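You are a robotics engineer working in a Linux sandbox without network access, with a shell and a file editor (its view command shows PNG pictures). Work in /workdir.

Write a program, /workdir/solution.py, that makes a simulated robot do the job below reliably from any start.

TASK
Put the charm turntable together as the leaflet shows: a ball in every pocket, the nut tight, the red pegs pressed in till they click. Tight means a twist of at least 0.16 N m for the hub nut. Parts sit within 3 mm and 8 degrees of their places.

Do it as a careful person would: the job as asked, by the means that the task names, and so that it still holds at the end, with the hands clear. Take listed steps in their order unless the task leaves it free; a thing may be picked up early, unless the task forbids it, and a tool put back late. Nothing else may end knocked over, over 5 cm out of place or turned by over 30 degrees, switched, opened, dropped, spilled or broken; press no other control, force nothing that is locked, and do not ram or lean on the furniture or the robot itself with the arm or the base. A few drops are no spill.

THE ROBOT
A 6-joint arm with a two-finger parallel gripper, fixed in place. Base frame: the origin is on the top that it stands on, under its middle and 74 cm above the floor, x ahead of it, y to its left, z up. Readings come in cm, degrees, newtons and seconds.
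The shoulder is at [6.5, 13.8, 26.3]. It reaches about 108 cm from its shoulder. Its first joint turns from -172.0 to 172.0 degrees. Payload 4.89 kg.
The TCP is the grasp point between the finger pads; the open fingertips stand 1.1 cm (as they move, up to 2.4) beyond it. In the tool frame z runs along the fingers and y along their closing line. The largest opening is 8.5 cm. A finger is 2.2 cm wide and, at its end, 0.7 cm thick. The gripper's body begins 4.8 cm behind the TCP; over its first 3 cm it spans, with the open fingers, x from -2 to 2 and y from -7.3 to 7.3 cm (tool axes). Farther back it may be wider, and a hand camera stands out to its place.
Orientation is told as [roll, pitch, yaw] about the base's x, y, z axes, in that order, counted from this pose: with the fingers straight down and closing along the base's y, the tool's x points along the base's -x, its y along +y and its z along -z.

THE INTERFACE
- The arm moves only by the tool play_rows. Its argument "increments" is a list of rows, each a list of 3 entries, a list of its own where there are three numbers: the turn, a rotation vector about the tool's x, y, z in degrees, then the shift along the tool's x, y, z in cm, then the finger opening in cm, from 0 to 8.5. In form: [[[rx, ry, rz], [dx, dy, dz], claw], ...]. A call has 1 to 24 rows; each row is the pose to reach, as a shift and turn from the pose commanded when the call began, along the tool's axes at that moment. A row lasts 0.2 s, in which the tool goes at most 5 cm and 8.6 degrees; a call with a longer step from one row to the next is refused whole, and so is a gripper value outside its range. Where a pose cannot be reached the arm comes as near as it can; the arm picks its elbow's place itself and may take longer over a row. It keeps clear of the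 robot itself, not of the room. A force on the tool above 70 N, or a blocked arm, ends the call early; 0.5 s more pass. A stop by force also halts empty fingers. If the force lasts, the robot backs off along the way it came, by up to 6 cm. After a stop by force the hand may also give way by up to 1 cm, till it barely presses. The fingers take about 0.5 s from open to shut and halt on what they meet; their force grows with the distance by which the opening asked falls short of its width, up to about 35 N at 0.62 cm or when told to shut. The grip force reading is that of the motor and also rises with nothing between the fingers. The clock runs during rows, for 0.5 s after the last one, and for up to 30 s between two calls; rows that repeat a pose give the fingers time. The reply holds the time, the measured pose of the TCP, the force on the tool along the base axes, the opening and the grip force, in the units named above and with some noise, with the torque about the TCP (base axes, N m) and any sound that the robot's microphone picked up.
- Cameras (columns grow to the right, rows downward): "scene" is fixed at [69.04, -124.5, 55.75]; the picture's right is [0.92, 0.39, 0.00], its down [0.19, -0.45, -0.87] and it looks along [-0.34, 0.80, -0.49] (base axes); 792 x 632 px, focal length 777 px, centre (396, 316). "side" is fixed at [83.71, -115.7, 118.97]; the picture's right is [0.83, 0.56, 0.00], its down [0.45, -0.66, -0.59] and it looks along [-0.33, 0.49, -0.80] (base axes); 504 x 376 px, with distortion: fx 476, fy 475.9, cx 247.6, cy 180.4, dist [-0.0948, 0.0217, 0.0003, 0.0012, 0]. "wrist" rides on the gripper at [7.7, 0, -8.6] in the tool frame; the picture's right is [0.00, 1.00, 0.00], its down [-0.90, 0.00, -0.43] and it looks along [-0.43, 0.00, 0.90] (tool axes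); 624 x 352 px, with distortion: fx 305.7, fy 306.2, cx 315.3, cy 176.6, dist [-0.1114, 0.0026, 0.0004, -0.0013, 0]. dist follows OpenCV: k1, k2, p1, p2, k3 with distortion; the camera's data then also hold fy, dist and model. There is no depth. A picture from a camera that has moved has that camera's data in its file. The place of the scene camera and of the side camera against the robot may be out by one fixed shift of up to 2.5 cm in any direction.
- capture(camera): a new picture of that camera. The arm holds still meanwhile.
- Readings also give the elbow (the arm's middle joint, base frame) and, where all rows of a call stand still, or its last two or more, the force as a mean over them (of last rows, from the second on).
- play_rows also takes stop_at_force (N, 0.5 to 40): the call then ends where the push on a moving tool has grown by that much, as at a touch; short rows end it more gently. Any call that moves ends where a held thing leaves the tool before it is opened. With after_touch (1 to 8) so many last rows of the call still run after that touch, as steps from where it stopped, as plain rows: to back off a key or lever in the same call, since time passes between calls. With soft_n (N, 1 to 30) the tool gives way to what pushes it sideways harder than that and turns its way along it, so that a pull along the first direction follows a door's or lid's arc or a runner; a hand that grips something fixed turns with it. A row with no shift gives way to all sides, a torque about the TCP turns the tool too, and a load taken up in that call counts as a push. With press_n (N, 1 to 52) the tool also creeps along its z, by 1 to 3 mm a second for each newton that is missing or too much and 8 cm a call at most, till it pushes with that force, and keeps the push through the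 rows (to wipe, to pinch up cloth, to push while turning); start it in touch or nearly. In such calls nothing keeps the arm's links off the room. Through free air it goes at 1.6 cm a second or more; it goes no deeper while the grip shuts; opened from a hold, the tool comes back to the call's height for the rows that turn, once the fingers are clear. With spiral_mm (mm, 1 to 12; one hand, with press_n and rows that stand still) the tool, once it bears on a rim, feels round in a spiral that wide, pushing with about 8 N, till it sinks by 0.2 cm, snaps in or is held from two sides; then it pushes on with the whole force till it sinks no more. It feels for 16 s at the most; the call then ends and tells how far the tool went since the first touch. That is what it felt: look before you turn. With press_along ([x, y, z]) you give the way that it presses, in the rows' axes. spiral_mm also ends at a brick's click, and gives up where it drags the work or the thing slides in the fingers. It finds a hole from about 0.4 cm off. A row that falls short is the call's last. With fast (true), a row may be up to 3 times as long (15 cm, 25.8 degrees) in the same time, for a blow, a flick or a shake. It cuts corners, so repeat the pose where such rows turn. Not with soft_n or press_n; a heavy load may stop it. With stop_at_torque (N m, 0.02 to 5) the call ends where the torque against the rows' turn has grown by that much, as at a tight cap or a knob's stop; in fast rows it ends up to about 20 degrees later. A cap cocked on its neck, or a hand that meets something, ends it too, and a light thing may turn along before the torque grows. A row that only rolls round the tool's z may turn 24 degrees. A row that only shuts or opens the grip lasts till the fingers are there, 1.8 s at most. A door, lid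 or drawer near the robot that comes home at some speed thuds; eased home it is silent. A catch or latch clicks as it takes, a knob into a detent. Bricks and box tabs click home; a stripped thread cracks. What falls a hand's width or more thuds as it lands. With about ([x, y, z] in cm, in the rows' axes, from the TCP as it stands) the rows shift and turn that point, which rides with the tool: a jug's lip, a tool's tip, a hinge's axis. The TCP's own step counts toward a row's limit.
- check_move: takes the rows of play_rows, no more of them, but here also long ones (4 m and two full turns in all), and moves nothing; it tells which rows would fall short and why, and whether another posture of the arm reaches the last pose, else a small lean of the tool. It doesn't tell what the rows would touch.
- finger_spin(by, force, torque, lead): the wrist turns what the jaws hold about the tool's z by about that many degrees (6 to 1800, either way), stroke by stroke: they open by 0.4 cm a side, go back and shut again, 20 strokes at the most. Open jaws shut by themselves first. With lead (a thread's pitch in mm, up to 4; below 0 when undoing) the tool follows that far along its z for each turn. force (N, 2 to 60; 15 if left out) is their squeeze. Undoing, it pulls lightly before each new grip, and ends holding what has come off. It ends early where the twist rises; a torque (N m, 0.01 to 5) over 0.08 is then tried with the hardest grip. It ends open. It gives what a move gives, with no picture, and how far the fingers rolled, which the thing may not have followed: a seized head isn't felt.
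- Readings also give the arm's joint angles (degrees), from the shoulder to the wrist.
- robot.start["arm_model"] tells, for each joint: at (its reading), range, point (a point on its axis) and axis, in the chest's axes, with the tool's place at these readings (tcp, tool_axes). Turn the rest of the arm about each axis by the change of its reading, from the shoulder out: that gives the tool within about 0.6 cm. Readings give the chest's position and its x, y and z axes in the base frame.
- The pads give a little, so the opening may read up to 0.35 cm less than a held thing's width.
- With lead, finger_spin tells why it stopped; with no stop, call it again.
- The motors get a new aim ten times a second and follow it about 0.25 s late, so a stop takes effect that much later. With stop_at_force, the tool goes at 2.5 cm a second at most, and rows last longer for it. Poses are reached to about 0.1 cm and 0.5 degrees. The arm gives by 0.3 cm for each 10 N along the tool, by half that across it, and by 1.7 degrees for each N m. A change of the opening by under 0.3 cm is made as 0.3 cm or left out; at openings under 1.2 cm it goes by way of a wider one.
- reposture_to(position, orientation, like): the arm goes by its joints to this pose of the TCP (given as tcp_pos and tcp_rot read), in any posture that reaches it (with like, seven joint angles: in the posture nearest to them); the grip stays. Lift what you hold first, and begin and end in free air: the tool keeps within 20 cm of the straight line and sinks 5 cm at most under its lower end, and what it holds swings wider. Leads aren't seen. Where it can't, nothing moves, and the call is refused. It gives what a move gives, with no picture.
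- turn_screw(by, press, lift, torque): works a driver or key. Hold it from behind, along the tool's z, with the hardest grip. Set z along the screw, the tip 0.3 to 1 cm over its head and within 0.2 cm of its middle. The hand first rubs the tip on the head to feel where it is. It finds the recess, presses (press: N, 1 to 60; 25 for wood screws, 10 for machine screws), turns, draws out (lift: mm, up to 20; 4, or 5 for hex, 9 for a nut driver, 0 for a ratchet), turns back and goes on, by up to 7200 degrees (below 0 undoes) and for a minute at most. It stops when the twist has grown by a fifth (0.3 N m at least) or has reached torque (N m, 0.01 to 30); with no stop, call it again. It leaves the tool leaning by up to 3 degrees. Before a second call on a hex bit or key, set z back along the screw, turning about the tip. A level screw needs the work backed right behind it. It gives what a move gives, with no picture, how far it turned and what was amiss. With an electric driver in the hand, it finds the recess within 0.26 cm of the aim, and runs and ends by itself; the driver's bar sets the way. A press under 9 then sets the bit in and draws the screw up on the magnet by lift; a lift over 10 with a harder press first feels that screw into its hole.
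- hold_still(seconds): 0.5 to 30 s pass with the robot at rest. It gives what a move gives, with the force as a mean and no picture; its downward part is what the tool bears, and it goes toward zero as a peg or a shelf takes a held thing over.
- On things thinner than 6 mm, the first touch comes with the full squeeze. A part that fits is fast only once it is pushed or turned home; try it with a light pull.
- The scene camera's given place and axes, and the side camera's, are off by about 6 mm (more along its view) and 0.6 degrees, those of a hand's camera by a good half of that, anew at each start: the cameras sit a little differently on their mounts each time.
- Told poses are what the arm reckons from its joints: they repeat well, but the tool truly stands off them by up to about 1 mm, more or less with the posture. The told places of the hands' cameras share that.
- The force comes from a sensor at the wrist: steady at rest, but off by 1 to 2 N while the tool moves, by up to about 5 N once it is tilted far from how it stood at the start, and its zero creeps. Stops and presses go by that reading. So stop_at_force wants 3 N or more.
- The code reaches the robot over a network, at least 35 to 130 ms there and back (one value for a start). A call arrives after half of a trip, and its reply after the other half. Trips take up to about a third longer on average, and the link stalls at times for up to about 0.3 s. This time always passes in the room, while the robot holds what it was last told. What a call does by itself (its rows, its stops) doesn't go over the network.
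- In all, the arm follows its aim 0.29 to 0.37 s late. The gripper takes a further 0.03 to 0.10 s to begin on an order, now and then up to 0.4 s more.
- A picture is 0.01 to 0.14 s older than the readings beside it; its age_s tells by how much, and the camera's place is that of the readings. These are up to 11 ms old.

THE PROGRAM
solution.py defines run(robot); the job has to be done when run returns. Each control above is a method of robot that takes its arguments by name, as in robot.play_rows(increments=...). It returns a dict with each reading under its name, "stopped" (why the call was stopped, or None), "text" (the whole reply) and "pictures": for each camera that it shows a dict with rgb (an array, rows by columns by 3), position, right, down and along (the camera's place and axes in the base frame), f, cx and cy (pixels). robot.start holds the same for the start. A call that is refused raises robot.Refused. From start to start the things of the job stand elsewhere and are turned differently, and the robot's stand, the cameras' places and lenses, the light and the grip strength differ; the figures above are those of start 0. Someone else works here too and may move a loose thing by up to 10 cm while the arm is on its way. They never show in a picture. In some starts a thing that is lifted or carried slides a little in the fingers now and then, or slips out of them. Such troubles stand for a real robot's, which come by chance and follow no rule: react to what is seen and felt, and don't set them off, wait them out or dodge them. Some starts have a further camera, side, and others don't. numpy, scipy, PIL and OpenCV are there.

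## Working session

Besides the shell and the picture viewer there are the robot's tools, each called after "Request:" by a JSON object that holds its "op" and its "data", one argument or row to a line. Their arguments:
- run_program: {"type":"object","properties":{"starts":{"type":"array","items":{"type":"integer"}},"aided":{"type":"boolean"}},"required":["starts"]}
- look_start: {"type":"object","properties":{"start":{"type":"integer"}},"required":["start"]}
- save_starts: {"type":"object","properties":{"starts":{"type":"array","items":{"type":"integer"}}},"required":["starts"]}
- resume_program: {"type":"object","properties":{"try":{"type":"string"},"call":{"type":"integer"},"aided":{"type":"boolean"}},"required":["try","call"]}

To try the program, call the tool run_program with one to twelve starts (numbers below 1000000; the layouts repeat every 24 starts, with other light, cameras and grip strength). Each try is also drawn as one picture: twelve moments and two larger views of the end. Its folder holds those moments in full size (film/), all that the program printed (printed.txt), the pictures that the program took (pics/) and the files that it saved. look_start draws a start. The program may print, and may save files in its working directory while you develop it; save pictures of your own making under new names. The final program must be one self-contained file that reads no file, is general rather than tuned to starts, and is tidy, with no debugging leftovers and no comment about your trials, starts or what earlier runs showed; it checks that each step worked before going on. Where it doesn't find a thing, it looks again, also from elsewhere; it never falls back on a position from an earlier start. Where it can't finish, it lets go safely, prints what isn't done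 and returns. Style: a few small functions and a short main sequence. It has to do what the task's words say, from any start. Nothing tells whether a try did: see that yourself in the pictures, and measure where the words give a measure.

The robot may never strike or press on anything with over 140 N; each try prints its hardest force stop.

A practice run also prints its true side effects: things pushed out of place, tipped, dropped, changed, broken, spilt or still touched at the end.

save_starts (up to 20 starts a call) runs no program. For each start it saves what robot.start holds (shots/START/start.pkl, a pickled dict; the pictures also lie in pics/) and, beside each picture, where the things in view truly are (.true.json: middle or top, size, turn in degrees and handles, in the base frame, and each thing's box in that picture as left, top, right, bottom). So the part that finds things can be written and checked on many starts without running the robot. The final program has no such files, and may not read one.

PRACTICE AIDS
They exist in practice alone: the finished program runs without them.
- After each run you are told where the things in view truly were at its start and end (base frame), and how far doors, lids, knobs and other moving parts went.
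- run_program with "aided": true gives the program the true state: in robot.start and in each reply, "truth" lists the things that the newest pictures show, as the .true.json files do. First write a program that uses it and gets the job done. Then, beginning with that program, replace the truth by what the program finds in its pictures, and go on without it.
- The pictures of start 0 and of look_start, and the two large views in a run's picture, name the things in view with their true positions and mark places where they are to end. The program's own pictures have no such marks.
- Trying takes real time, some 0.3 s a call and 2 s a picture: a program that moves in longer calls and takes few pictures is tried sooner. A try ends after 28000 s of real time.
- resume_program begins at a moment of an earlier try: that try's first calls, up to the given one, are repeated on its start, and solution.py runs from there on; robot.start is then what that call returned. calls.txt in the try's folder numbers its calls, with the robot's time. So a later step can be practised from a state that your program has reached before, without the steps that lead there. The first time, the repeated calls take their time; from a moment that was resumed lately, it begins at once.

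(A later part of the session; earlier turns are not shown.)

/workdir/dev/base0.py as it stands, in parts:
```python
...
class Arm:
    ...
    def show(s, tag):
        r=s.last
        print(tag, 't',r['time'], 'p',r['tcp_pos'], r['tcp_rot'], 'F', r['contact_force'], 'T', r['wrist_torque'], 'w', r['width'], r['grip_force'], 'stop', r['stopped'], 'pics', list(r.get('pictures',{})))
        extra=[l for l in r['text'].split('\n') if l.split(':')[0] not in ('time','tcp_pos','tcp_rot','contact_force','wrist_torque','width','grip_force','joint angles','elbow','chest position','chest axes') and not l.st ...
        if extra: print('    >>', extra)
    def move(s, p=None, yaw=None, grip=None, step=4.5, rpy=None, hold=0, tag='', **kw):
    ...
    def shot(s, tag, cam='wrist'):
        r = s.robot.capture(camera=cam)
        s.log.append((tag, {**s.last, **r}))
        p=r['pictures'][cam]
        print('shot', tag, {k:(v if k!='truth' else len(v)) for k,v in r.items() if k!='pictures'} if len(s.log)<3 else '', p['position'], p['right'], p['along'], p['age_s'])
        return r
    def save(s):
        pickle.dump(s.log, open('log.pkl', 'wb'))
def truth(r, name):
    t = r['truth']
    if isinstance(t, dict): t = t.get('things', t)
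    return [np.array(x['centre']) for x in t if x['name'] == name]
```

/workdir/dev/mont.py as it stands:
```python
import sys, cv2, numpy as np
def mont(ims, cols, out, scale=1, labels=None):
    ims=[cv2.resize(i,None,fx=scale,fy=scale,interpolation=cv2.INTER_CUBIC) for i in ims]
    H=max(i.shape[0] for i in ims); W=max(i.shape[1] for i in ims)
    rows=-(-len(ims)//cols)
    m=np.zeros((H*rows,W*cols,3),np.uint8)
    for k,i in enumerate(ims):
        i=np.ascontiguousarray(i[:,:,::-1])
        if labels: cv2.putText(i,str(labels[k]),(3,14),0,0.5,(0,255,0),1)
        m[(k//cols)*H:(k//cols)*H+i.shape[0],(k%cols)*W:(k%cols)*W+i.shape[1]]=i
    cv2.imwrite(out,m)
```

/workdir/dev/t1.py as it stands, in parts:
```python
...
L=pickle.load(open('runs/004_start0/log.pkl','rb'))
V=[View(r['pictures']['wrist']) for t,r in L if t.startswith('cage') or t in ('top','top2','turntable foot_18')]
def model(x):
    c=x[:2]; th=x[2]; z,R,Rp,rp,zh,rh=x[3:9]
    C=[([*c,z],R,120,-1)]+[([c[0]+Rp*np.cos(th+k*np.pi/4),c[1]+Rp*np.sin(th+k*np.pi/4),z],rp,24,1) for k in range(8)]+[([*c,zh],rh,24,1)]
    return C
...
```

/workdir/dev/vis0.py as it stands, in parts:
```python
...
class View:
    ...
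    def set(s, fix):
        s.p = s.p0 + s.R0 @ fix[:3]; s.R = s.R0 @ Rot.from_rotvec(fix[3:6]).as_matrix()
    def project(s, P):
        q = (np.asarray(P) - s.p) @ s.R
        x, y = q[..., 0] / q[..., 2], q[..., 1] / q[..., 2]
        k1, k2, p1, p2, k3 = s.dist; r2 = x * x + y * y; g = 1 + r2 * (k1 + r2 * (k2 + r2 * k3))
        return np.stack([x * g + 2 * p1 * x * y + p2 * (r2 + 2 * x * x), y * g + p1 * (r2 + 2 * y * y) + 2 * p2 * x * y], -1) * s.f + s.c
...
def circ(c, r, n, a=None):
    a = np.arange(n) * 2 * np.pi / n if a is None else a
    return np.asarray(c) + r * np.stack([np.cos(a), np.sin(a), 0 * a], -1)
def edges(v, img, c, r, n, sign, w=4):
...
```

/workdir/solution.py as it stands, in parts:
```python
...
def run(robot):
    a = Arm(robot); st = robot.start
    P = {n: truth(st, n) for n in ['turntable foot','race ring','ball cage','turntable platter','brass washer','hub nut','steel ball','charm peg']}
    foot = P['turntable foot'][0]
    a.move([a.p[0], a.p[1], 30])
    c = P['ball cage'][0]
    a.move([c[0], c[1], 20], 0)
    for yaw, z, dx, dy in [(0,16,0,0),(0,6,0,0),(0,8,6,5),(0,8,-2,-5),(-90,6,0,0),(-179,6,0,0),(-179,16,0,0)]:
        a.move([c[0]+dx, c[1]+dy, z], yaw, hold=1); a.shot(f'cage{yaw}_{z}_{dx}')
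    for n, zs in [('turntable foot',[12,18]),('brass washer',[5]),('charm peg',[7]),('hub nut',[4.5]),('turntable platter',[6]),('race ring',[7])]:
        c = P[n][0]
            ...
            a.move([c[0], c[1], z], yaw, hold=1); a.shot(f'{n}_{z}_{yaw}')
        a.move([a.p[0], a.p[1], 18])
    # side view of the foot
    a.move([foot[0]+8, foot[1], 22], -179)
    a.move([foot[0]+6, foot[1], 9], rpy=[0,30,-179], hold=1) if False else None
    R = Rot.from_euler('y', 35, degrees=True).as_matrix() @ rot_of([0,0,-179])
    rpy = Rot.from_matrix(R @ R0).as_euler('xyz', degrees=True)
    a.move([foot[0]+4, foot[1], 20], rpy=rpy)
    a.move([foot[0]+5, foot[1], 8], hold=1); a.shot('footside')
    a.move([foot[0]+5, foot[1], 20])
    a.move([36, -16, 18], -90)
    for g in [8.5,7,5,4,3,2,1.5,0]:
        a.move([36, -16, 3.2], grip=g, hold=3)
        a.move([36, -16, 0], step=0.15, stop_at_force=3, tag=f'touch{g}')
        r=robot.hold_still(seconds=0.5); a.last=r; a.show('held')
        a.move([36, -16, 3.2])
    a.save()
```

View /tmp/a.png

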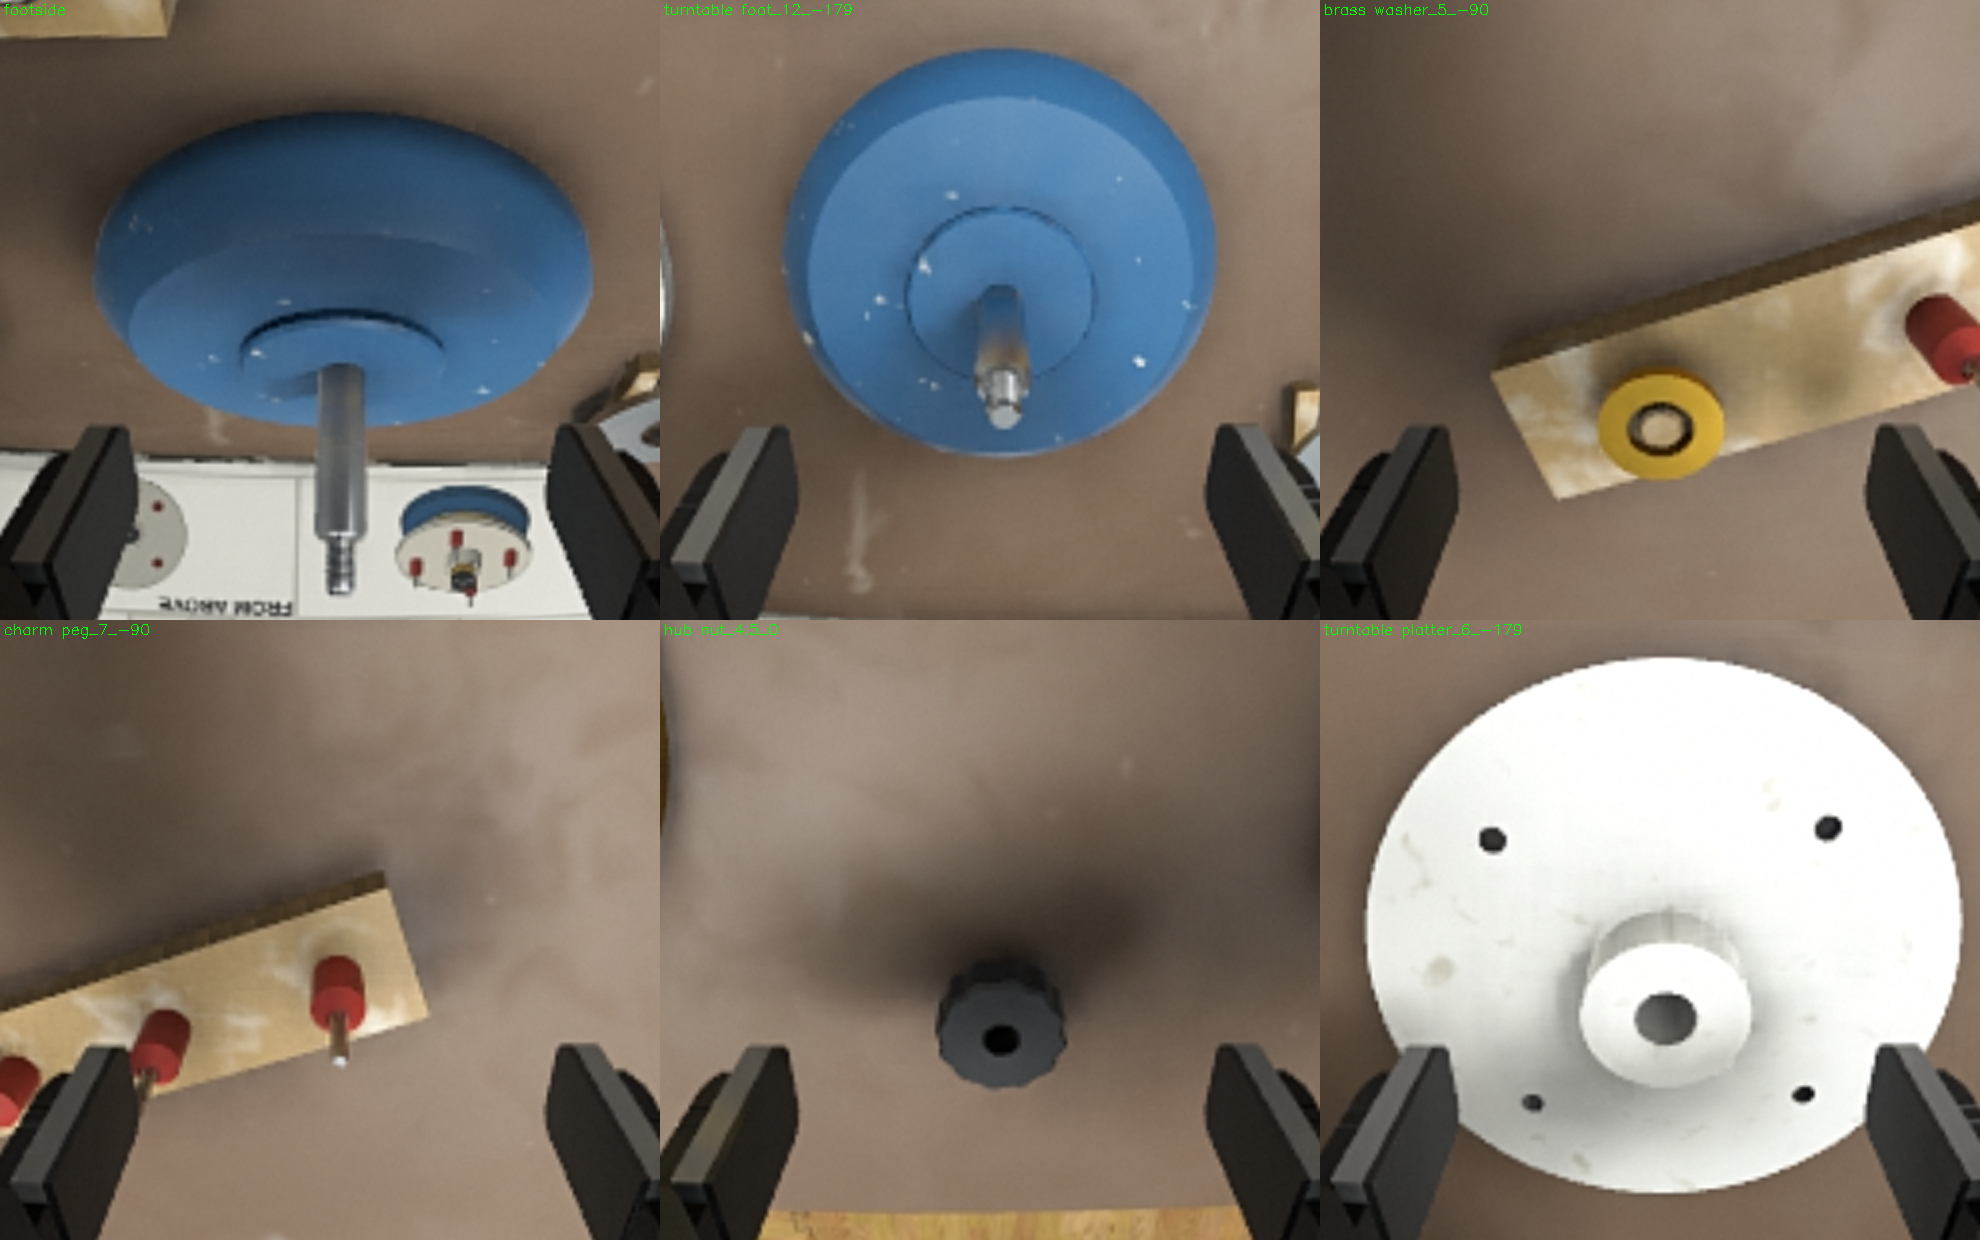

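```bash
cd /workdir && cat > dev/t2.py <<'EOF'
import sys; sys.path.insert(0,'dev')
from vis0 import *; from mont import *; import pickle
L=pickle.load(open('runs/006_start3/log.pkl','rb'))
def lin(im): return 255*(im/255)**2.2
def fit(V,model,x,feat,ws,fix=None,prior=None):
    n=len(x); x=np.r_[x,np.zeros(6) if fix is None else []]
    def setv(x):
        for v in V: v.set(x[n:] if fix is None else fix)
    for w in ws:
        setv(x)
        E=[[edges(v,feat(v.rgb),c,r,m,s,w) for c,r,m,s in model(x)] for v in V]
        x0=x.copy()
        def res(x):
            setv(x); o=[]
            for v,Ev in zip(V,E):
                o.append(np.concatenate([((v.project(circ(c,r,0,a))-e)*nn).sum(1) for (c,r,m,s),(e,nn,a,_) in zip(model(x),Ev)]))
            return np.r_[np.concatenate(o), (x-x0)*1e-2, prior(x) if prior else []]
        S=least_squares(res,x,loss='cauchy',f_scale=0.3,x_scale='jac'); x=S.x
    print(x[:n].round(3),x[n:n+3].round(3),np.degrees(x[n+3:]).round(3),np.median(abs(S.fun)).round(3))
    return x
def views(p): return [View(r['pictures']['wrist']) for t,r in L if t.startswith(p)]
def cage(x):
    c=x[:2]; th=x[2]; z,R,Rp,rp,zh,rh=x[3:9]
    return [([*c,z],R,120,-1)]+[([c[0]+Rp*np.cos(th+k*np.pi/4),c[1]+Rp*np.sin(th+k*np.pi/4),z],rp,24,1) for k in range(8)]+[([*c,zh],rh,24,1)]
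G=lambda im: lin(im[...,1])
x=fit(views('cage'),cage,np.r_[35.4,-64.5,np.radians(95),0.65,5.8,4.4,0.85,1.5,0.74],G,[10,7,4,2],prior=lambda x:np.r_[x[9:12]/0.4,x[12:15]/0.007,(x[7]-1.5)*100])
fix=x[9:]
def draw(V,C,o):
    ims=[]
    for v in V:
        im=cv2.resize(v.rgb.astype(np.uint8),None,fx=3,fy=3,interpolation=cv2.INTER_CUBIC)
        for c,r,m,s in C:
            for p in v.project(circ(c,r,24)): cv2.circle(im,tuple(((p+.5)*3-.5).round().astype(int).tolist()),1,(255,0,255),-1)
        ims.append(im[60:900,550:1350])
    return ims
print('platter')
def plat(x):
    c=x[:2]; th=x[2]; z,R,Rp,rp,zh,rh=x[3:9]
    return [([*c,z],R,120,-1)]+[([c[0]+Rp*np.cos(th+k*np.pi/2),c[1]+Rp*np.sin(th+k*np.pi/2),z],rp,16,1) for k in range(4)]+[([*c,zh],rh,24,1)]
V=views('turntable platter'); x=fit(V,plat,np.r_[21.7,-27.1,np.radians(93+45),0.8,7.8,5.9,0.3,2.6,0.7],G,[5,4,3,2],fix); I=draw(V[:1],plat(x)+[([*x[:2],2.6],1.9,0,0)],0)
print('ring')
ring=lambda x:[([x[0],x[1],x[2]],x[3],120,-1),([x[0],x[1],x[2]],x[4],90,1)]
V=views('race'); x=fit(V,ring,np.r_[11.7,-64.6,1.4,5.7,3.1],G,[5,3,2],fix)
print('washer')
V=views('brass'); x=fit(V,lambda x:[([x[0],x[1],x[2]],x[3],40,-1),([x[0],x[1],x[2]],x[4],30,1)],np.r_[14.9,-86.5,2.5,1.4,.72],lambda im:lin(im[...,0])-lin(im[...,2]),[3,2],fix)
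print('nut')
V=views('hub'); x=fit(V,lambda x:[([x[0],x[1],x[2]],x[3],40,1)],np.r_[42.4,-51.7,1.7,.4],G,[3,2],fix)
print('foot')
V=views('turntable foot')+views('footside')
foot=lambda x:[([x[0],x[1],x[2]],x[3],90,-1)]
x=fit(V[:6],foot,np.r_[21.4,-47.1,3.0,6.2],G,[5,3,2],fix)
x2=fit(V[:6],lambda x:[([x[0],x[1],x[2]],x[3],90,-1)],np.r_[21.4,-47.1,x[2]+.4,2.9],G,[4,3,2],fix)
x3=fit(V[:6],lambda x:[([x[0],x[1],x[2]],x[3],90,-1)],np.r_[21.4,-47.1,1,7.5],lambda im:im[...,2]-im[...,0],[4,3,2],fix)
c=x[:2]
for v in V: v.set(fix)
I+=draw([V[0],V[-1]],foot(x)+foot(x2)+foot(x3)+[([*c,9.2],.4,0,0),([*c,7.8],.65,0,0)],0)
mont(I,3,'/tmp/a.png',0.8)
# heights along the spindle from the side view
v=V[-1]
for z in np.arange(3,9.6,.4): print(round(z,1), v.project([c[0]+.4,c[1],z]).round(1), (v.project([c[0],c[1]+.5,z])-v.project([c[0],c[1]-.5,z])).round(1)[0],end=' | ')
cv2.imwrite('/tmp/b.png',cv2.resize(v.rgb.astype(np.uint8)[160:330,270:370,::-1],None,fx=6,fy=6,interpolation=cv2.INTER_CUBIC))
EOF
python3 dev/t2.py
```

```text
[ 35.452 -64.48    1.658   0.69    5.773   4.386   0.855   1.5     0.758] [-0.259 -0.247 -0.008] [ 0.13   0.181 -0.028] 0.208
platter
[ 21.769 -27.129   2.411   0.73    7.763   5.577   0.333   2.503   0.741] [] [] 0.274
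ring
[ 11.765 -64.629   1.378   5.683   3.099] [] [] 0.265
washer
[ 14.952 -86.521   2.538   1.398   0.747] [] [] 0.221
nut
[ 42.474 -51.637   1.692   0.445] [] [] 0.149
foot
[ 21.449 -47.118   2.536   6.174] [] [] 0.212
[ 21.446 -47.114   2.904   2.871] [] [] 0.25
[ 21.461 -47.12    1.259   7.401] [] [] 0.283
3.0 [320.9 202.6] -17.1 | 3.4 [320.9 209. ] -17.2 | 3.8 [320.9 215.6] -17.4 | 4.2 [320.8 222.3] -17.6 | 4.6 [320.8 229.1] -17.8 | 5.0 [320.8 236.1] -18.0 | 5.4 [320.7 243.2] -18.2 | 5.8 [320.7 250.5] -18.4 | 6.2 [320.7 257.9] -18.6 | 6.6 [320.6 265.5] -18.8 | 7.0 [320.6 273.2] -19.0 | 7.4 [320.6 281.1] -19.2 | 7.8 [320.5 289.1] -19.4 | 8.2 [320.5 297.3] -19.6 | 8.6 [320.4 305.7] -19.8 | 9.0 [320.4 314.2] -20.0 | 9.4 [320.3 322.8] -20.2 | 
```

View /tmp/a.png

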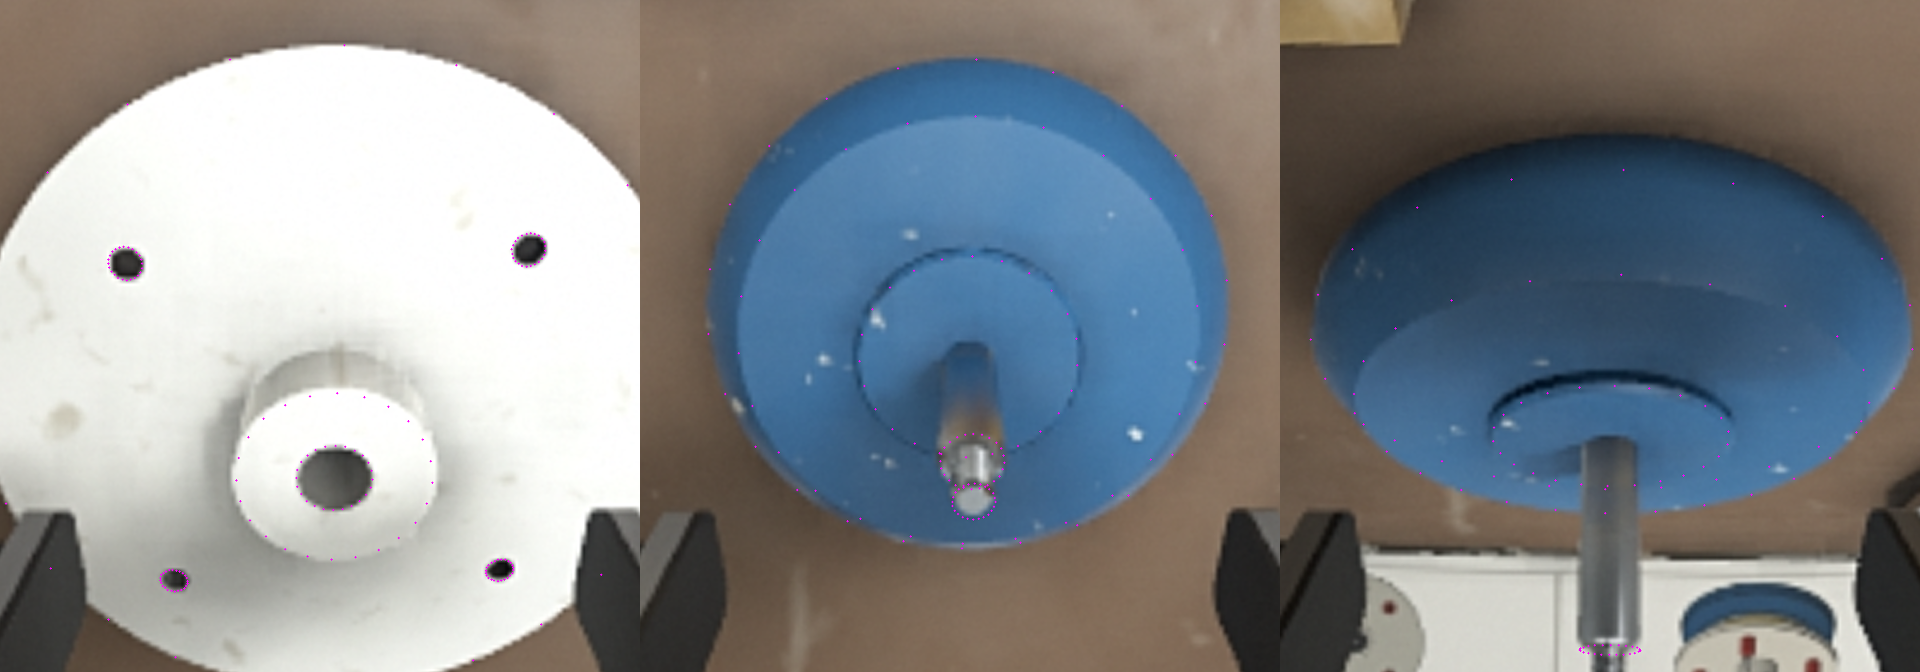

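View /tmp/b.png

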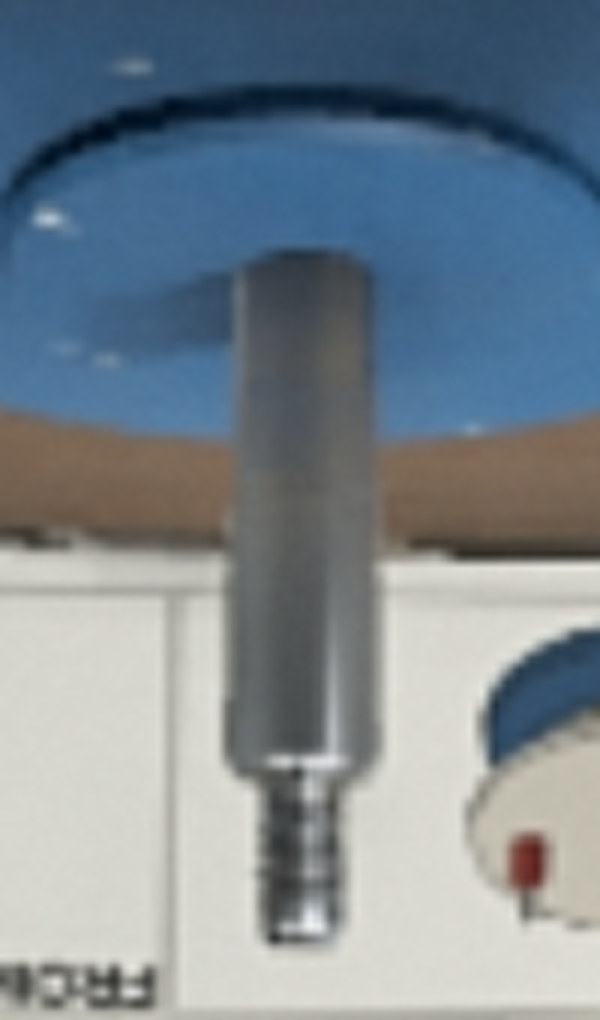

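```bash
cd /workdir && python3 - <<'EOF'
s=open('dev/base0.py').read()
s=s.replace("'stop', r['stopped'], 'pics', list(r.get('pictures',{})))","'STOP' if r['stopped'] else '')")
s=s.replace("if extra: print('    >>', extra)","if extra: print('    >>', [e[:150] for e in extra])")
s=s.replace("print('shot', tag, {k:(v if k!='truth' else len(v)) for k,v in r.items() if k!='pictures'} if len(s.log)<3 else '', p['position'], p['right'], p['along'], p['age_s'])","pass")
open('dev/base0.py','w').write(s)
EOF
cat dev/base0.py > solution.py; cat >> solution.py <<'EOF'
def run(robot):
    a = Arm(robot); st = robot.start
    P = {n: truth(st, n) for n in ['turntable foot','race ring','ball cage','turntable platter','brass washer','hub nut','steel ball','charm peg']}
    foot = P['turntable foot'][0]+[.05,-.02,0]; c = P['race ring'][0]+[.065,-.03,0]
    def T(n='race ring'):
        r=a.shot('s','scene'); print('   TRUTH',[(t['centre'],t['tilt']) for t in r['truth'] if t['name']==n])
    a.move([c[0], c[1], 16], -90, grip=3.6)
    a.move([c[0], c[1], 4.5])
    a.move([c[0], c[1], 1.05+2.3], step=.3, stop_at_force=4); a.shot('in')
    for g in [4.1,4.5,4.9,5.4]:
        a.move(grip=g, hold=3)
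    a.shot('gripped')
    a.move([c[0], c[1], 5], step=.5, hold=2); a.shot('lift'); T()
    a.move([c[0], c[1], 13.5], step=2, hold=2); T()
    a.move([foot[0], foot[1], 13.5], step=2, hold=2); a.shot('over'); T()
    a.move([foot[0], foot[1], 6.5], step=2, hold=2); a.shot('near'); T()
    a.move([foot[0], foot[1], 4.5], step=.15, stop_at_force=4); a.shot('down'); T()
    a.move(a.p+[0,0,.15]); a.move(grip=3.6, hold=3); T()
    a.move([foot[0], foot[1], 13.5], step=2); a.shot('after'); T()
    a.save()
EOF
```

```text
(no output)
```

Request:
{"op": "run_program", "data": {
  "starts": [3],
  "aided": true
}}

```text
start 3: the program ran to its end; ended at 31 s after 29 calls; force stops 0; side effects: none; picture: runs/007_start3/film.png
truly, at the start (base frame, cm): turntable foot middle [21.4, -47.1, 4.6], turned 84.0 degrees; race ring middle [11.7, -64.6, 1.2], turned 100.0 degrees; ball cage middle [35.4, -64.5, 0.8], turned 95.0 degrees; steel ball middle [37.6, -42.1, 1.9], turned 88.0 degrees; steel ball middle [37.8, -37.9, 1.9], turned 88.0 degrees; steel ball middle [37.9, -33.7, 1.9], turned 88.0 degrees; steel ball middle [38.0, -29.5, 1.9], turned 88.0 degrees; steel ball middle [33.4, -42.0, 1.9], turned 88.0 degrees; steel ball middle [33.6, -37.8, 1.9], turned 88.0 degrees; steel ball middle [33.7, -33.6, 1.9], turned 88.0 degrees; steel ball middle [33.8, -29.4, 1.9], turned 88.0 degrees; turntable platter middle [21.7, -27.1, 1.3], turned 93.0 degrees; brass washer middle [14.9, -86.5, 2.3], turned 109.0 degrees; hub nut middle [42.4, -51.7, 0.9], turned 59.0 degrees; charm peg middle [35.3, -79.5, 2.9], turned 109.0 degrees; charm peg middle [30.5, -81.2, 2.9], turned 109.0 degrees
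truly, at the end (base frame, cm): turntable foot middle [21.4, -47.1, 4.6], turned 84.0 degrees; race ring middle [21.4, -47.1, 2.9], turned 100.0 degrees; ball cage middle [35.4, -64.5, 0.8], turned 95.0 degrees; steel ball middle [37.6, -42.1, 1.9], turned 88.0 degrees; steel ball middle [37.8, -37.9, 1.9], turned 88.0 degrees; steel ball middle [37.9, -33.7, 1.9], turned 88.0 degrees; steel ball middle [38.0, -29.5, 1.9], turned 88.0 degrees; steel ball middle [33.4, -42.0, 1.9], turned 88.0 degrees; steel ball middle [33.6, -37.8, 1.9], turned 88.0 degrees; steel ball middle [33.7, -33.6, 1.9], turned 88.0 degrees; steel ball middle [33.8, -29.4, 1.9], turned 88.0 degrees; turntable platter middle [21.7, -27.1, 1.3], turned 93.0 degrees; brass washer middle [14.9, -86.5, 2.3], turned 109.0 degrees; hub nut middle [42.4, -51.7, 0.9], turned 59.0 degrees; charm peg middle [35.3, -79.5, 2.9], turned 109.0 degrees; charm peg middle [30.5, -81.2, 2.9], turned 109.0 degrees
-64.63   3.35] t 6.2 p [11.77, -64.6, 3.32] [0.0, 0.0, -90.0] F [-0.5, 0.2, 0.4] T [-0.03, -0.07, 0.0] w 3.61 0.0 
move  [ 11.76 -64.63   3.35] t 8.0 p [11.77, -64.6, 3.32] [0.0, 0.0, -90.0] F [-0.4, 0.0, 0.4] T [0.01, -0.06, -0.01] w 4.07 0.2 
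    >> ['mean force: [-0.5, 0.13, 0.26]']
move  [ 11.76 -64.63   3.35] t 9.8 p [11.77, -64.6, 3.32] [0.0, 0.0, -90.0] F [-0.4, -0.1, 0.1] T [-0.01, -0.08, 0.0] w 4.45 0.0 
    >> ['mean force: [-0.48, 0.15, 0.22]']
move  [ 11.76 -64.63   3.35] t 11.5 p [11.79, -64.6, 3.25] [0.0, 0.0, -90.0] F [-0.3, 0.5, -1.6] T [-0.06, -0.05, -0.01] w 4.9 0.2 
    >> ['mean force: [-0.29, 0.47, -1.28]']
move  [ 11.76 -64.63   3.35] t 13.1 p [11.8, -64.6, 3.26] [0.0, 0.0, -90.0] F [-0.2, 0.3, -2.2] T [-0.06, -0.03, 0.0] w 5.51 0.2 
    >> ['mean force: [-0.27, 0.3, -2.23]']
move  [ 11.76 -64.63   5.  ] t 15.1 p [11.78, -64.59, 4.88] [0.0, 0.0, -90.0] F [-0.2, -0.1, -2.8] T [0.02, -0.03, -0.01] w 5.51 0.0 
    >> ['mean force: [-0.21, 0.11, -2.78]']
   TRUTH [([11.8, -64.6, 2.9], 1)]
move  [ 11.76 -64.63  13.5 ] t 17.4 p [11.76, -64.56, 13.41] [0.0, 0.0, -90.0] F [0.0, 0.2, -3.3] T [-0.04, -0.01, -0.03] w 5.51 0.1 
    >> ['mean force: [-0.07, 0.27, -2.93]']
   TRUTH [([11.8, -64.6, 11.4], 1)]
move  [ 21.45 -47.12  13.5 ] t 20.8 p [21.44, -47.09, 13.4] [0.1, 0.0, -90.0] F [0.1, -0.4, -2.7] T [0.07, 0.01, 0.01] w 5.51 0.1 
    >> ['mean force: [0.05, -0.03, -2.82]']
   TRUTH [([21.4, -47.1, 11.5], 1)]
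move  [ 21.45 -47.12   6.5 ] t 22.9 p [21.44, -47.11, 6.43] [0.1, 0.0, -90.0] F [-0.2, 0.1, -2.5] T [-0.02, -0.04, 0.0] w 5.51 0.1 
    >> ['mean force: [-0.16, -0.08, -2.73]']
   TRUTH [([21.4, -47.1, 4.4], 1)]
move  [ 21.45 -47.12   4.5 ] t 26.2 p [21.43, -47.18, 5.19] [0.0, -0.1, -90.0] F [0.8, 0.8, 2.5] T [-0.03, 0.01, -0.03] w 5.51 0.1 STOP
    >> ["stopped in row 13: the force on the tool changed by as much as was asked; the commanded pose now lies on the row's line, as far along as the tool got"]
   TRUTH [([21.5, -47.1, 2.8], 0)]
move  [ 21.43 -47.18   5.34] t 27.4 p [21.43, -47.17, 5.2] [0.1, -0.1, -90.0] F [0.0, 0.3, 0.5] T [-0.02, -0.01, 0.0] w 5.43 0.0 
move  [ 21.43 -47.18   5.34] t 29.3 p [21.45, -47.15, 5.46] [0.0, -0.1, -90.0] F [-1.9, 0.3, 5.8] T [-0.04, -0.05, 0.0] w 3.69 0.3 
    >> ['mean force: [-1.34, 0.56, 5.52]']
   TRUTH [([21.4, -47.1, 2.9], 0)]
move  [ 21.45 -47.12  13.5 ] t 31.1 p [21.46, -47.04, 13.35] [0.0, -0.1, -90.0] F [-0.1, 0.2, -0.3] T [-0.03, -0.01, 0.0] w 3.65 0.1 
   TRUTH [([21.4, -47.1, 2.9], 0)]
```

```bash
cd /workdir && python3 -c "
import sys; sys.path.insert(0,'dev')
from mont import *; import pickle
L=pickle.load(open('runs/007_start3/log.pkl','rb'))
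W=[(t,r['pictures']['wrist']['rgb'][40:352,100:530]) for t,r in L if 'wrist' in r['pictures']]
S=[(t,r['pictures']['scene']['rgb']) for t,r in L if 'scene' in r['pictures']]
I=[w for t,w in W[1:]]+[cv2.resize(S[k][1][y:y+208,x:x+287],None,fx=1.5,fy=1.5) for k,x,y in [(2,300,80),(4,300,240)]]
mont(I,4,'/tmp/a.png',1.1,[t for t,w in W[1:]]+['s','s'])
"
```

```text
(no output)
```

View /tmp/a.png

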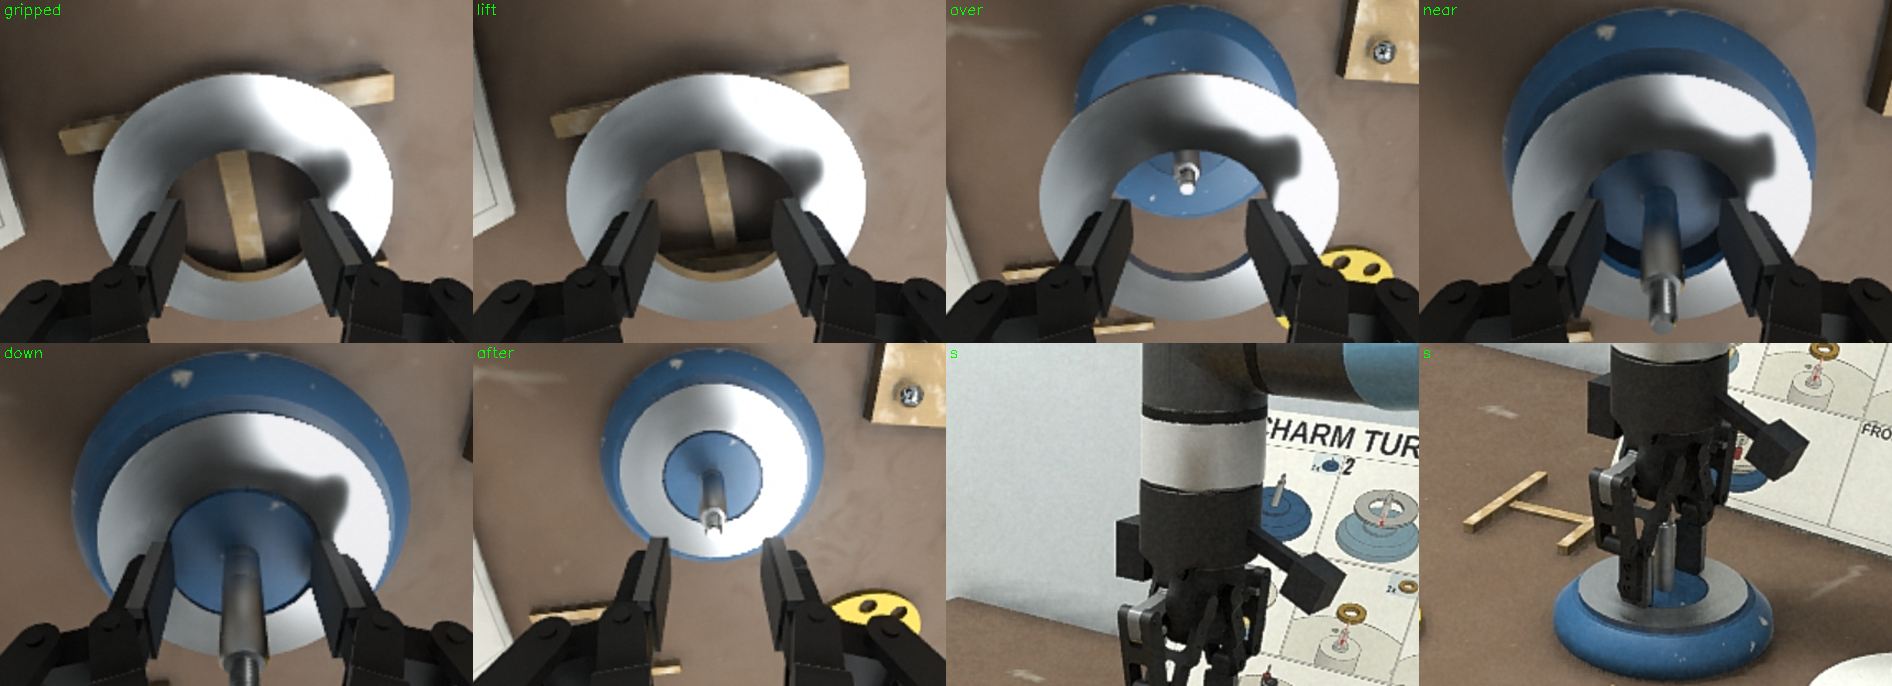

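```bash
cd /workdir && tail -3 runs/007_start3/calls.txt | cut -c1-200; cat dev/base0.py > solution.py; cat >> solution.py <<'EOF'
def run(robot):
    st = robot.start
    if 'tcp_pos' not in st: st.update(robot.hold_still(seconds=0.5))
    a = Arm(robot)
    foot=np.array([21.449,-47.118]); 
    def T(n):
        r=a.shot('s','scene'); print('   TRUTH',[(t['centre'],t['tilt'],t['yaw']) for t in r['truth'] if t['name'] in n]); return r
    def go(xy,z,**k): return a.move([xy[0],xy[1],z],**k)
    c=[35.452,-64.48]
    go(c,14,yaw=-90,grip=4.2); go(c,5); go(c,0.8+2.37,step=.5,stop_at_force=4); a.move(grip=0,hold=3); a.shot('cage grip')
    go(c,13,step=2); go(foot,13,step=2,hold=1); a.shot('cage over'); T(['ball cage'])
    go(foot,10,step=.2,stop_at_force=4); go(foot,5.5,step=.3,stop_at_force=4); a.shot('cage down'); r=T(['ball cage','race ring'])
    a.move(grip=4.2,hold=3); go(foot,13); a.shot('cage after'); r=T(['ball cage'])
    th=[t['yaw'] for t in r['truth'] if t['name']=='ball cage'][0]
    B=[[37.6,-42.1],[37.8,-37.9],[37.9,-33.7],[38.0,-29.5],[33.4,-42.0],[33.6,-37.8],[33.7,-33.6],[33.8,-29.4]]
    for k,b in enumerate(B):
        ang=th+45*k; p=foot+4.4*np.array([np.cos(np.radians(ang)),np.sin(np.radians(ang))]); yaw=(ang+180)%180-180
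        b=np.array(b)+[.05,0]
        go(b,13,yaw=yaw,grip=2.8); go(b,5); go(b,1.9-0.3+2.43,step=.5,stop_at_force=4); a.move(grip=1.0,hold=3)
        go(b,13,step=3); go(p,13,step=3); go(p,8,step=3)
        if k in (0,5): a.shot('ball over')
        go(p,5.8,step=.2,stop_at_force=3); a.move(a.p+[0,0,.1],grip=2.2,hold=2); go(p,13)
    go(foot,13,grip=8.5,yaw=-90); a.shot('balls'); T(['steel ball','ball cage'])
    c=[21.769,-27.129]
    go(c,14,yaw=-90,grip=5.2); go(c,5); go(c,1.0+2.25,step=.5,stop_at_force=4); a.move(grip=0,hold=3); a.shot('plat grip')
    go(c,13,step=2); go(foot,13,step=2,hold=1); a.shot('plat over'); T(['turntable platter'])
    go(foot,10,step=.2,stop_at_force=4); go(foot,7,step=.3,stop_at_force=4); a.shot('plat down'); r=T(['turntable platter'])
    a.move(grip=5.2,hold=3); go(foot,14); a.shot('plat after'); r=T(['turntable platter'])
    c=[14.952,-86.521]
    go(c,14,yaw=-90,grip=4.0); go(c,6); go(c,2.1+2.38,step=.5,stop_at_force=4); a.move(grip=0,hold=3); a.shot('washer grip')
    go(c,13,step=2); go(foot,13,step=3,hold=1); a.shot('washer over'); T(['brass washer'])
    go(foot,9,step=.2,stop_at_force=4); a.shot('washer down'); r=T(['brass washer'])
    a.move(a.p+[0,0,.1],grip=4,hold=3); go(foot,14); a.shot('washer after'); r=T(['brass washer'])
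    c=[42.474,-51.637]
    go(c,14,yaw=-90,grip=4.2); go(c,5); go(c,.4+2.37,step=.5,stop_at_force=4); a.move(grip=0,hold=3); a.shot('nut grip')
    go(c,13,step=2); go(foot,13,step=3,hold=1); a.shot('nut over'); T(['hub nut'])
    go(foot,10,step=.15,stop_at_force=4); a.shot('nut down'); r=T(['hub nut'])
    a.save()
EOF
```

```text
27 31.1 s play_rows
28 31.2 s capture
29 31.3 s capture
```

Request:
{"op": "resume_program", "data": {
  "try": "runs/007_start3",
  "call": 29,
  "aided": true
}}

```text
start 3: the program ran to its end; ended at 242 s after 147 calls; force stops 0; side effects: vt nut is still touched; picture: runs/008_start3/film.png
truly, at the start (base frame, cm): turntable foot middle [21.4, -47.1, 4.6], turned 84.0 degrees; race ring middle [11.7, -64.6, 1.2], turned 100.0 degrees; ball cage middle [35.4, -64.5, 0.8], turned 95.0 degrees; steel ball middle [37.6, -42.1, 1.9], turned 88.0 degrees; steel ball middle [37.8, -37.9, 1.9], turned 88.0 degrees; steel ball middle [37.9, -33.7, 1.9], turned 88.0 degrees; steel ball middle [38.0, -29.5, 1.9], turned 88.0 degrees; steel ball middle [33.4, -42.0, 1.9], turned 88.0 degrees; steel ball middle [33.6, -37.8, 1.9], turned 88.0 degrees; steel ball middle [33.7, -33.6, 1.9], turned 88.0 degrees; steel ball middle [33.8, -29.4, 1.9], turned 88.0 degrees; turntable platter middle [21.7, -27.1, 1.3], turned 93.0 degrees; brass washer middle [14.9, -86.5, 2.3], turned 109.0 degrees; hub nut middle [42.4, -51.7, 0.9], turned 59.0 degrees; charm peg middle [35.3, -79.5, 2.9], turned 109.0 degrees; charm peg middle [30.5, -81.2, 2.9], turned 109.0 degrees
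truly, at the end (base frame, cm): turntable foot middle [21.4, -47.1, 4.6], turned 84.0 degrees; race ring middle [21.4, -47.2, 2.9], turned 100.0 degrees; ball cage middle [21.4, -47.2, 3.9], turned 95.0 degrees; steel ball middle [21.1, -42.8, 3.9], turned 89.0 degrees; steel ball middle [18.1, -44.3, 3.9], turned 87.0 degrees; steel ball middle [17.0, -47.5, 3.9], turned 89.0 degrees; steel ball middle [18.5, -50.5, 3.9], turned 90.0 degrees; steel ball middle [21.8, -51.5, 3.9], turned 87.0 degrees; steel ball middle [24.7, -50.0, 3.9], turned 95.0 degrees; steel ball middle [25.8, -46.8, 3.9], turned 88.0 degrees; steel ball middle [24.3, -43.9, 3.9], turned 89.0 degrees; turntable platter middle [21.4, -47.2, 6.0], turned 93.0 degrees; brass washer middle [21.4, -47.1, 7.5], turned 111.0 degrees; hub nut middle [21.5, -47.1, 10.0], turned 59.0 degrees; charm peg middle [35.3, -79.5, 2.9], turned 109.0 degrees; charm peg middle [30.5, -81.2, 2.9], turned 109.0 degrees
[-0.1, -0.2, -89.7] F [-0.2, -0.2, 0.3] T [0.04, -0.03, 0.0] w 4.03 0.1 
move  [ 14.95 -86.52   4.48] t 215.1 p [15.06, -86.55, 4.64] [-0.1, -0.2, -89.7] F [0.0, -0.1, 0.4] T [0.04, -0.01, 0.01] w 2.58 30.5 
    >> ['mean force: [-0.09, -0.1, 0.45]']
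move  [ 14.95 -86.52  13.  ] t 216.9 p [15.06, -86.49, 13.18] [-0.1, -0.2, -89.7] F [-0.1, 0.1, -0.5] T [0.0, -0.03, -0.01] w 2.58 30.8 
move  [ 21.45 -47.12  13.  ] t 220.6 p [21.45, -47.05, 13.03] [0.0, -0.2, -89.7] F [-0.2, -0.4, -0.1] T [0.05, -0.04, 0.03] w 2.58 31.2 
   TRUTH [([21.4, -47.1, 10.7], 0, 111.0)]
move  [ 21.45 -47.12   9.  ] t 225.1 p [21.42, -47.13, 9.77] [0.0, -0.2, -89.7] F [-0.8, 0.2, 0.8] T [-0.02, -0.13, 0.03] w 2.58 30.9 STOP
    >> ["stopped in row 19: the force on the tool changed by as much as was asked; the commanded pose now lies on the row's line, as far along as the tool got"]
   TRUTH [([21.4, -47.1, 7.5], 0, 111.0)]
move  [ 21.42 -47.13   9.87] t 226.8 p [21.5, -47.06, 9.87] [0.0, -0.2, -89.7] F [-0.4, 0.0, 0.0] T [0.01, -0.06, 0.03] w 3.99 0.1 
    >> ['mean force: [-0.37, -0.03, 0.06]']
move  [ 21.45 -47.12  14.  ] t 227.7 p [21.5, -47.03, 14.02] [0.0, -0.3, -89.7] F [-0.3, 0.0, -0.2] T [0.0, -0.05, 0.0] w 3.99 0.0 
   TRUTH [([21.4, -47.1, 7.5], 0, 111.0)]
move  [ 42.47 -51.64  14.  ] t 229.8 p [42.53, -51.63, 13.93] [-0.2, -0.1, -90.2] F [-0.7, -0.2, 0.2] T [0.03, -0.11, -0.01] w 4.33 0.1 
move  [ 42.47 -51.64   5.  ] t 231.1 p [42.53, -51.68, 4.94] [-0.2, -0.1, -90.2] F [-0.4, -0.1, 0.0] T [0.04, -0.06, 0.03] w 4.33 0.0 
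move  [ 42.47 -51.64   2.77] t 232.9 p [42.53, -51.7, 2.72] [-0.1, -0.1, -90.2] F [-0.3, 0.0, 0.3] T [0.02, -0.05, 0.03] w 4.33 0.0 
move  [ 42.47 -51.64   2.77] t 234.6 p [42.53, -51.69, 2.72] [-0.1, -0.1, -90.2] F [-0.2, 0.3, 0.8] T [-0.01, -0.03, 0.01] w 3.0 30.9 
    >> ['mean force: [-0.19, 0.32, 0.71]']
move  [ 42.47 -51.64  13.  ] t 236.6 p [42.49, -51.66, 12.98] [-0.1, -0.2, -90.2] F [-0.3, 0.1, -0.6] T [0.02, -0.05, -0.01] w 3.0 30.7 
move  [ 21.45 -47.12  13.  ] t 239.2 p [21.49, -47.07, 12.96] [-0.2, -0.2, -90.2] F [0.1, -0.1, -0.2] T [0.05, -0.01, 0.0] w 3.0 30.8 
   TRUTH [([21.5, -47.1, 11.1], 0, 59.0)]
move  [ 21.45 -47.12  10.  ] t 242.0 p [21.51, -47.08, 11.86] [-0.2, -0.2, -90.2] F [-0.2, -0.1, 0.8] T [-0.03, -0.03, 0.0] w 3.0 30.7 STOP
    >> ["stopped in row 10: the force on the tool changed by as much as was asked; the commanded pose now lies on the row's line, as far along as the tool got"]
   TRUTH [([21.5, -47.1, 10.0], 0, 59.0)]
```

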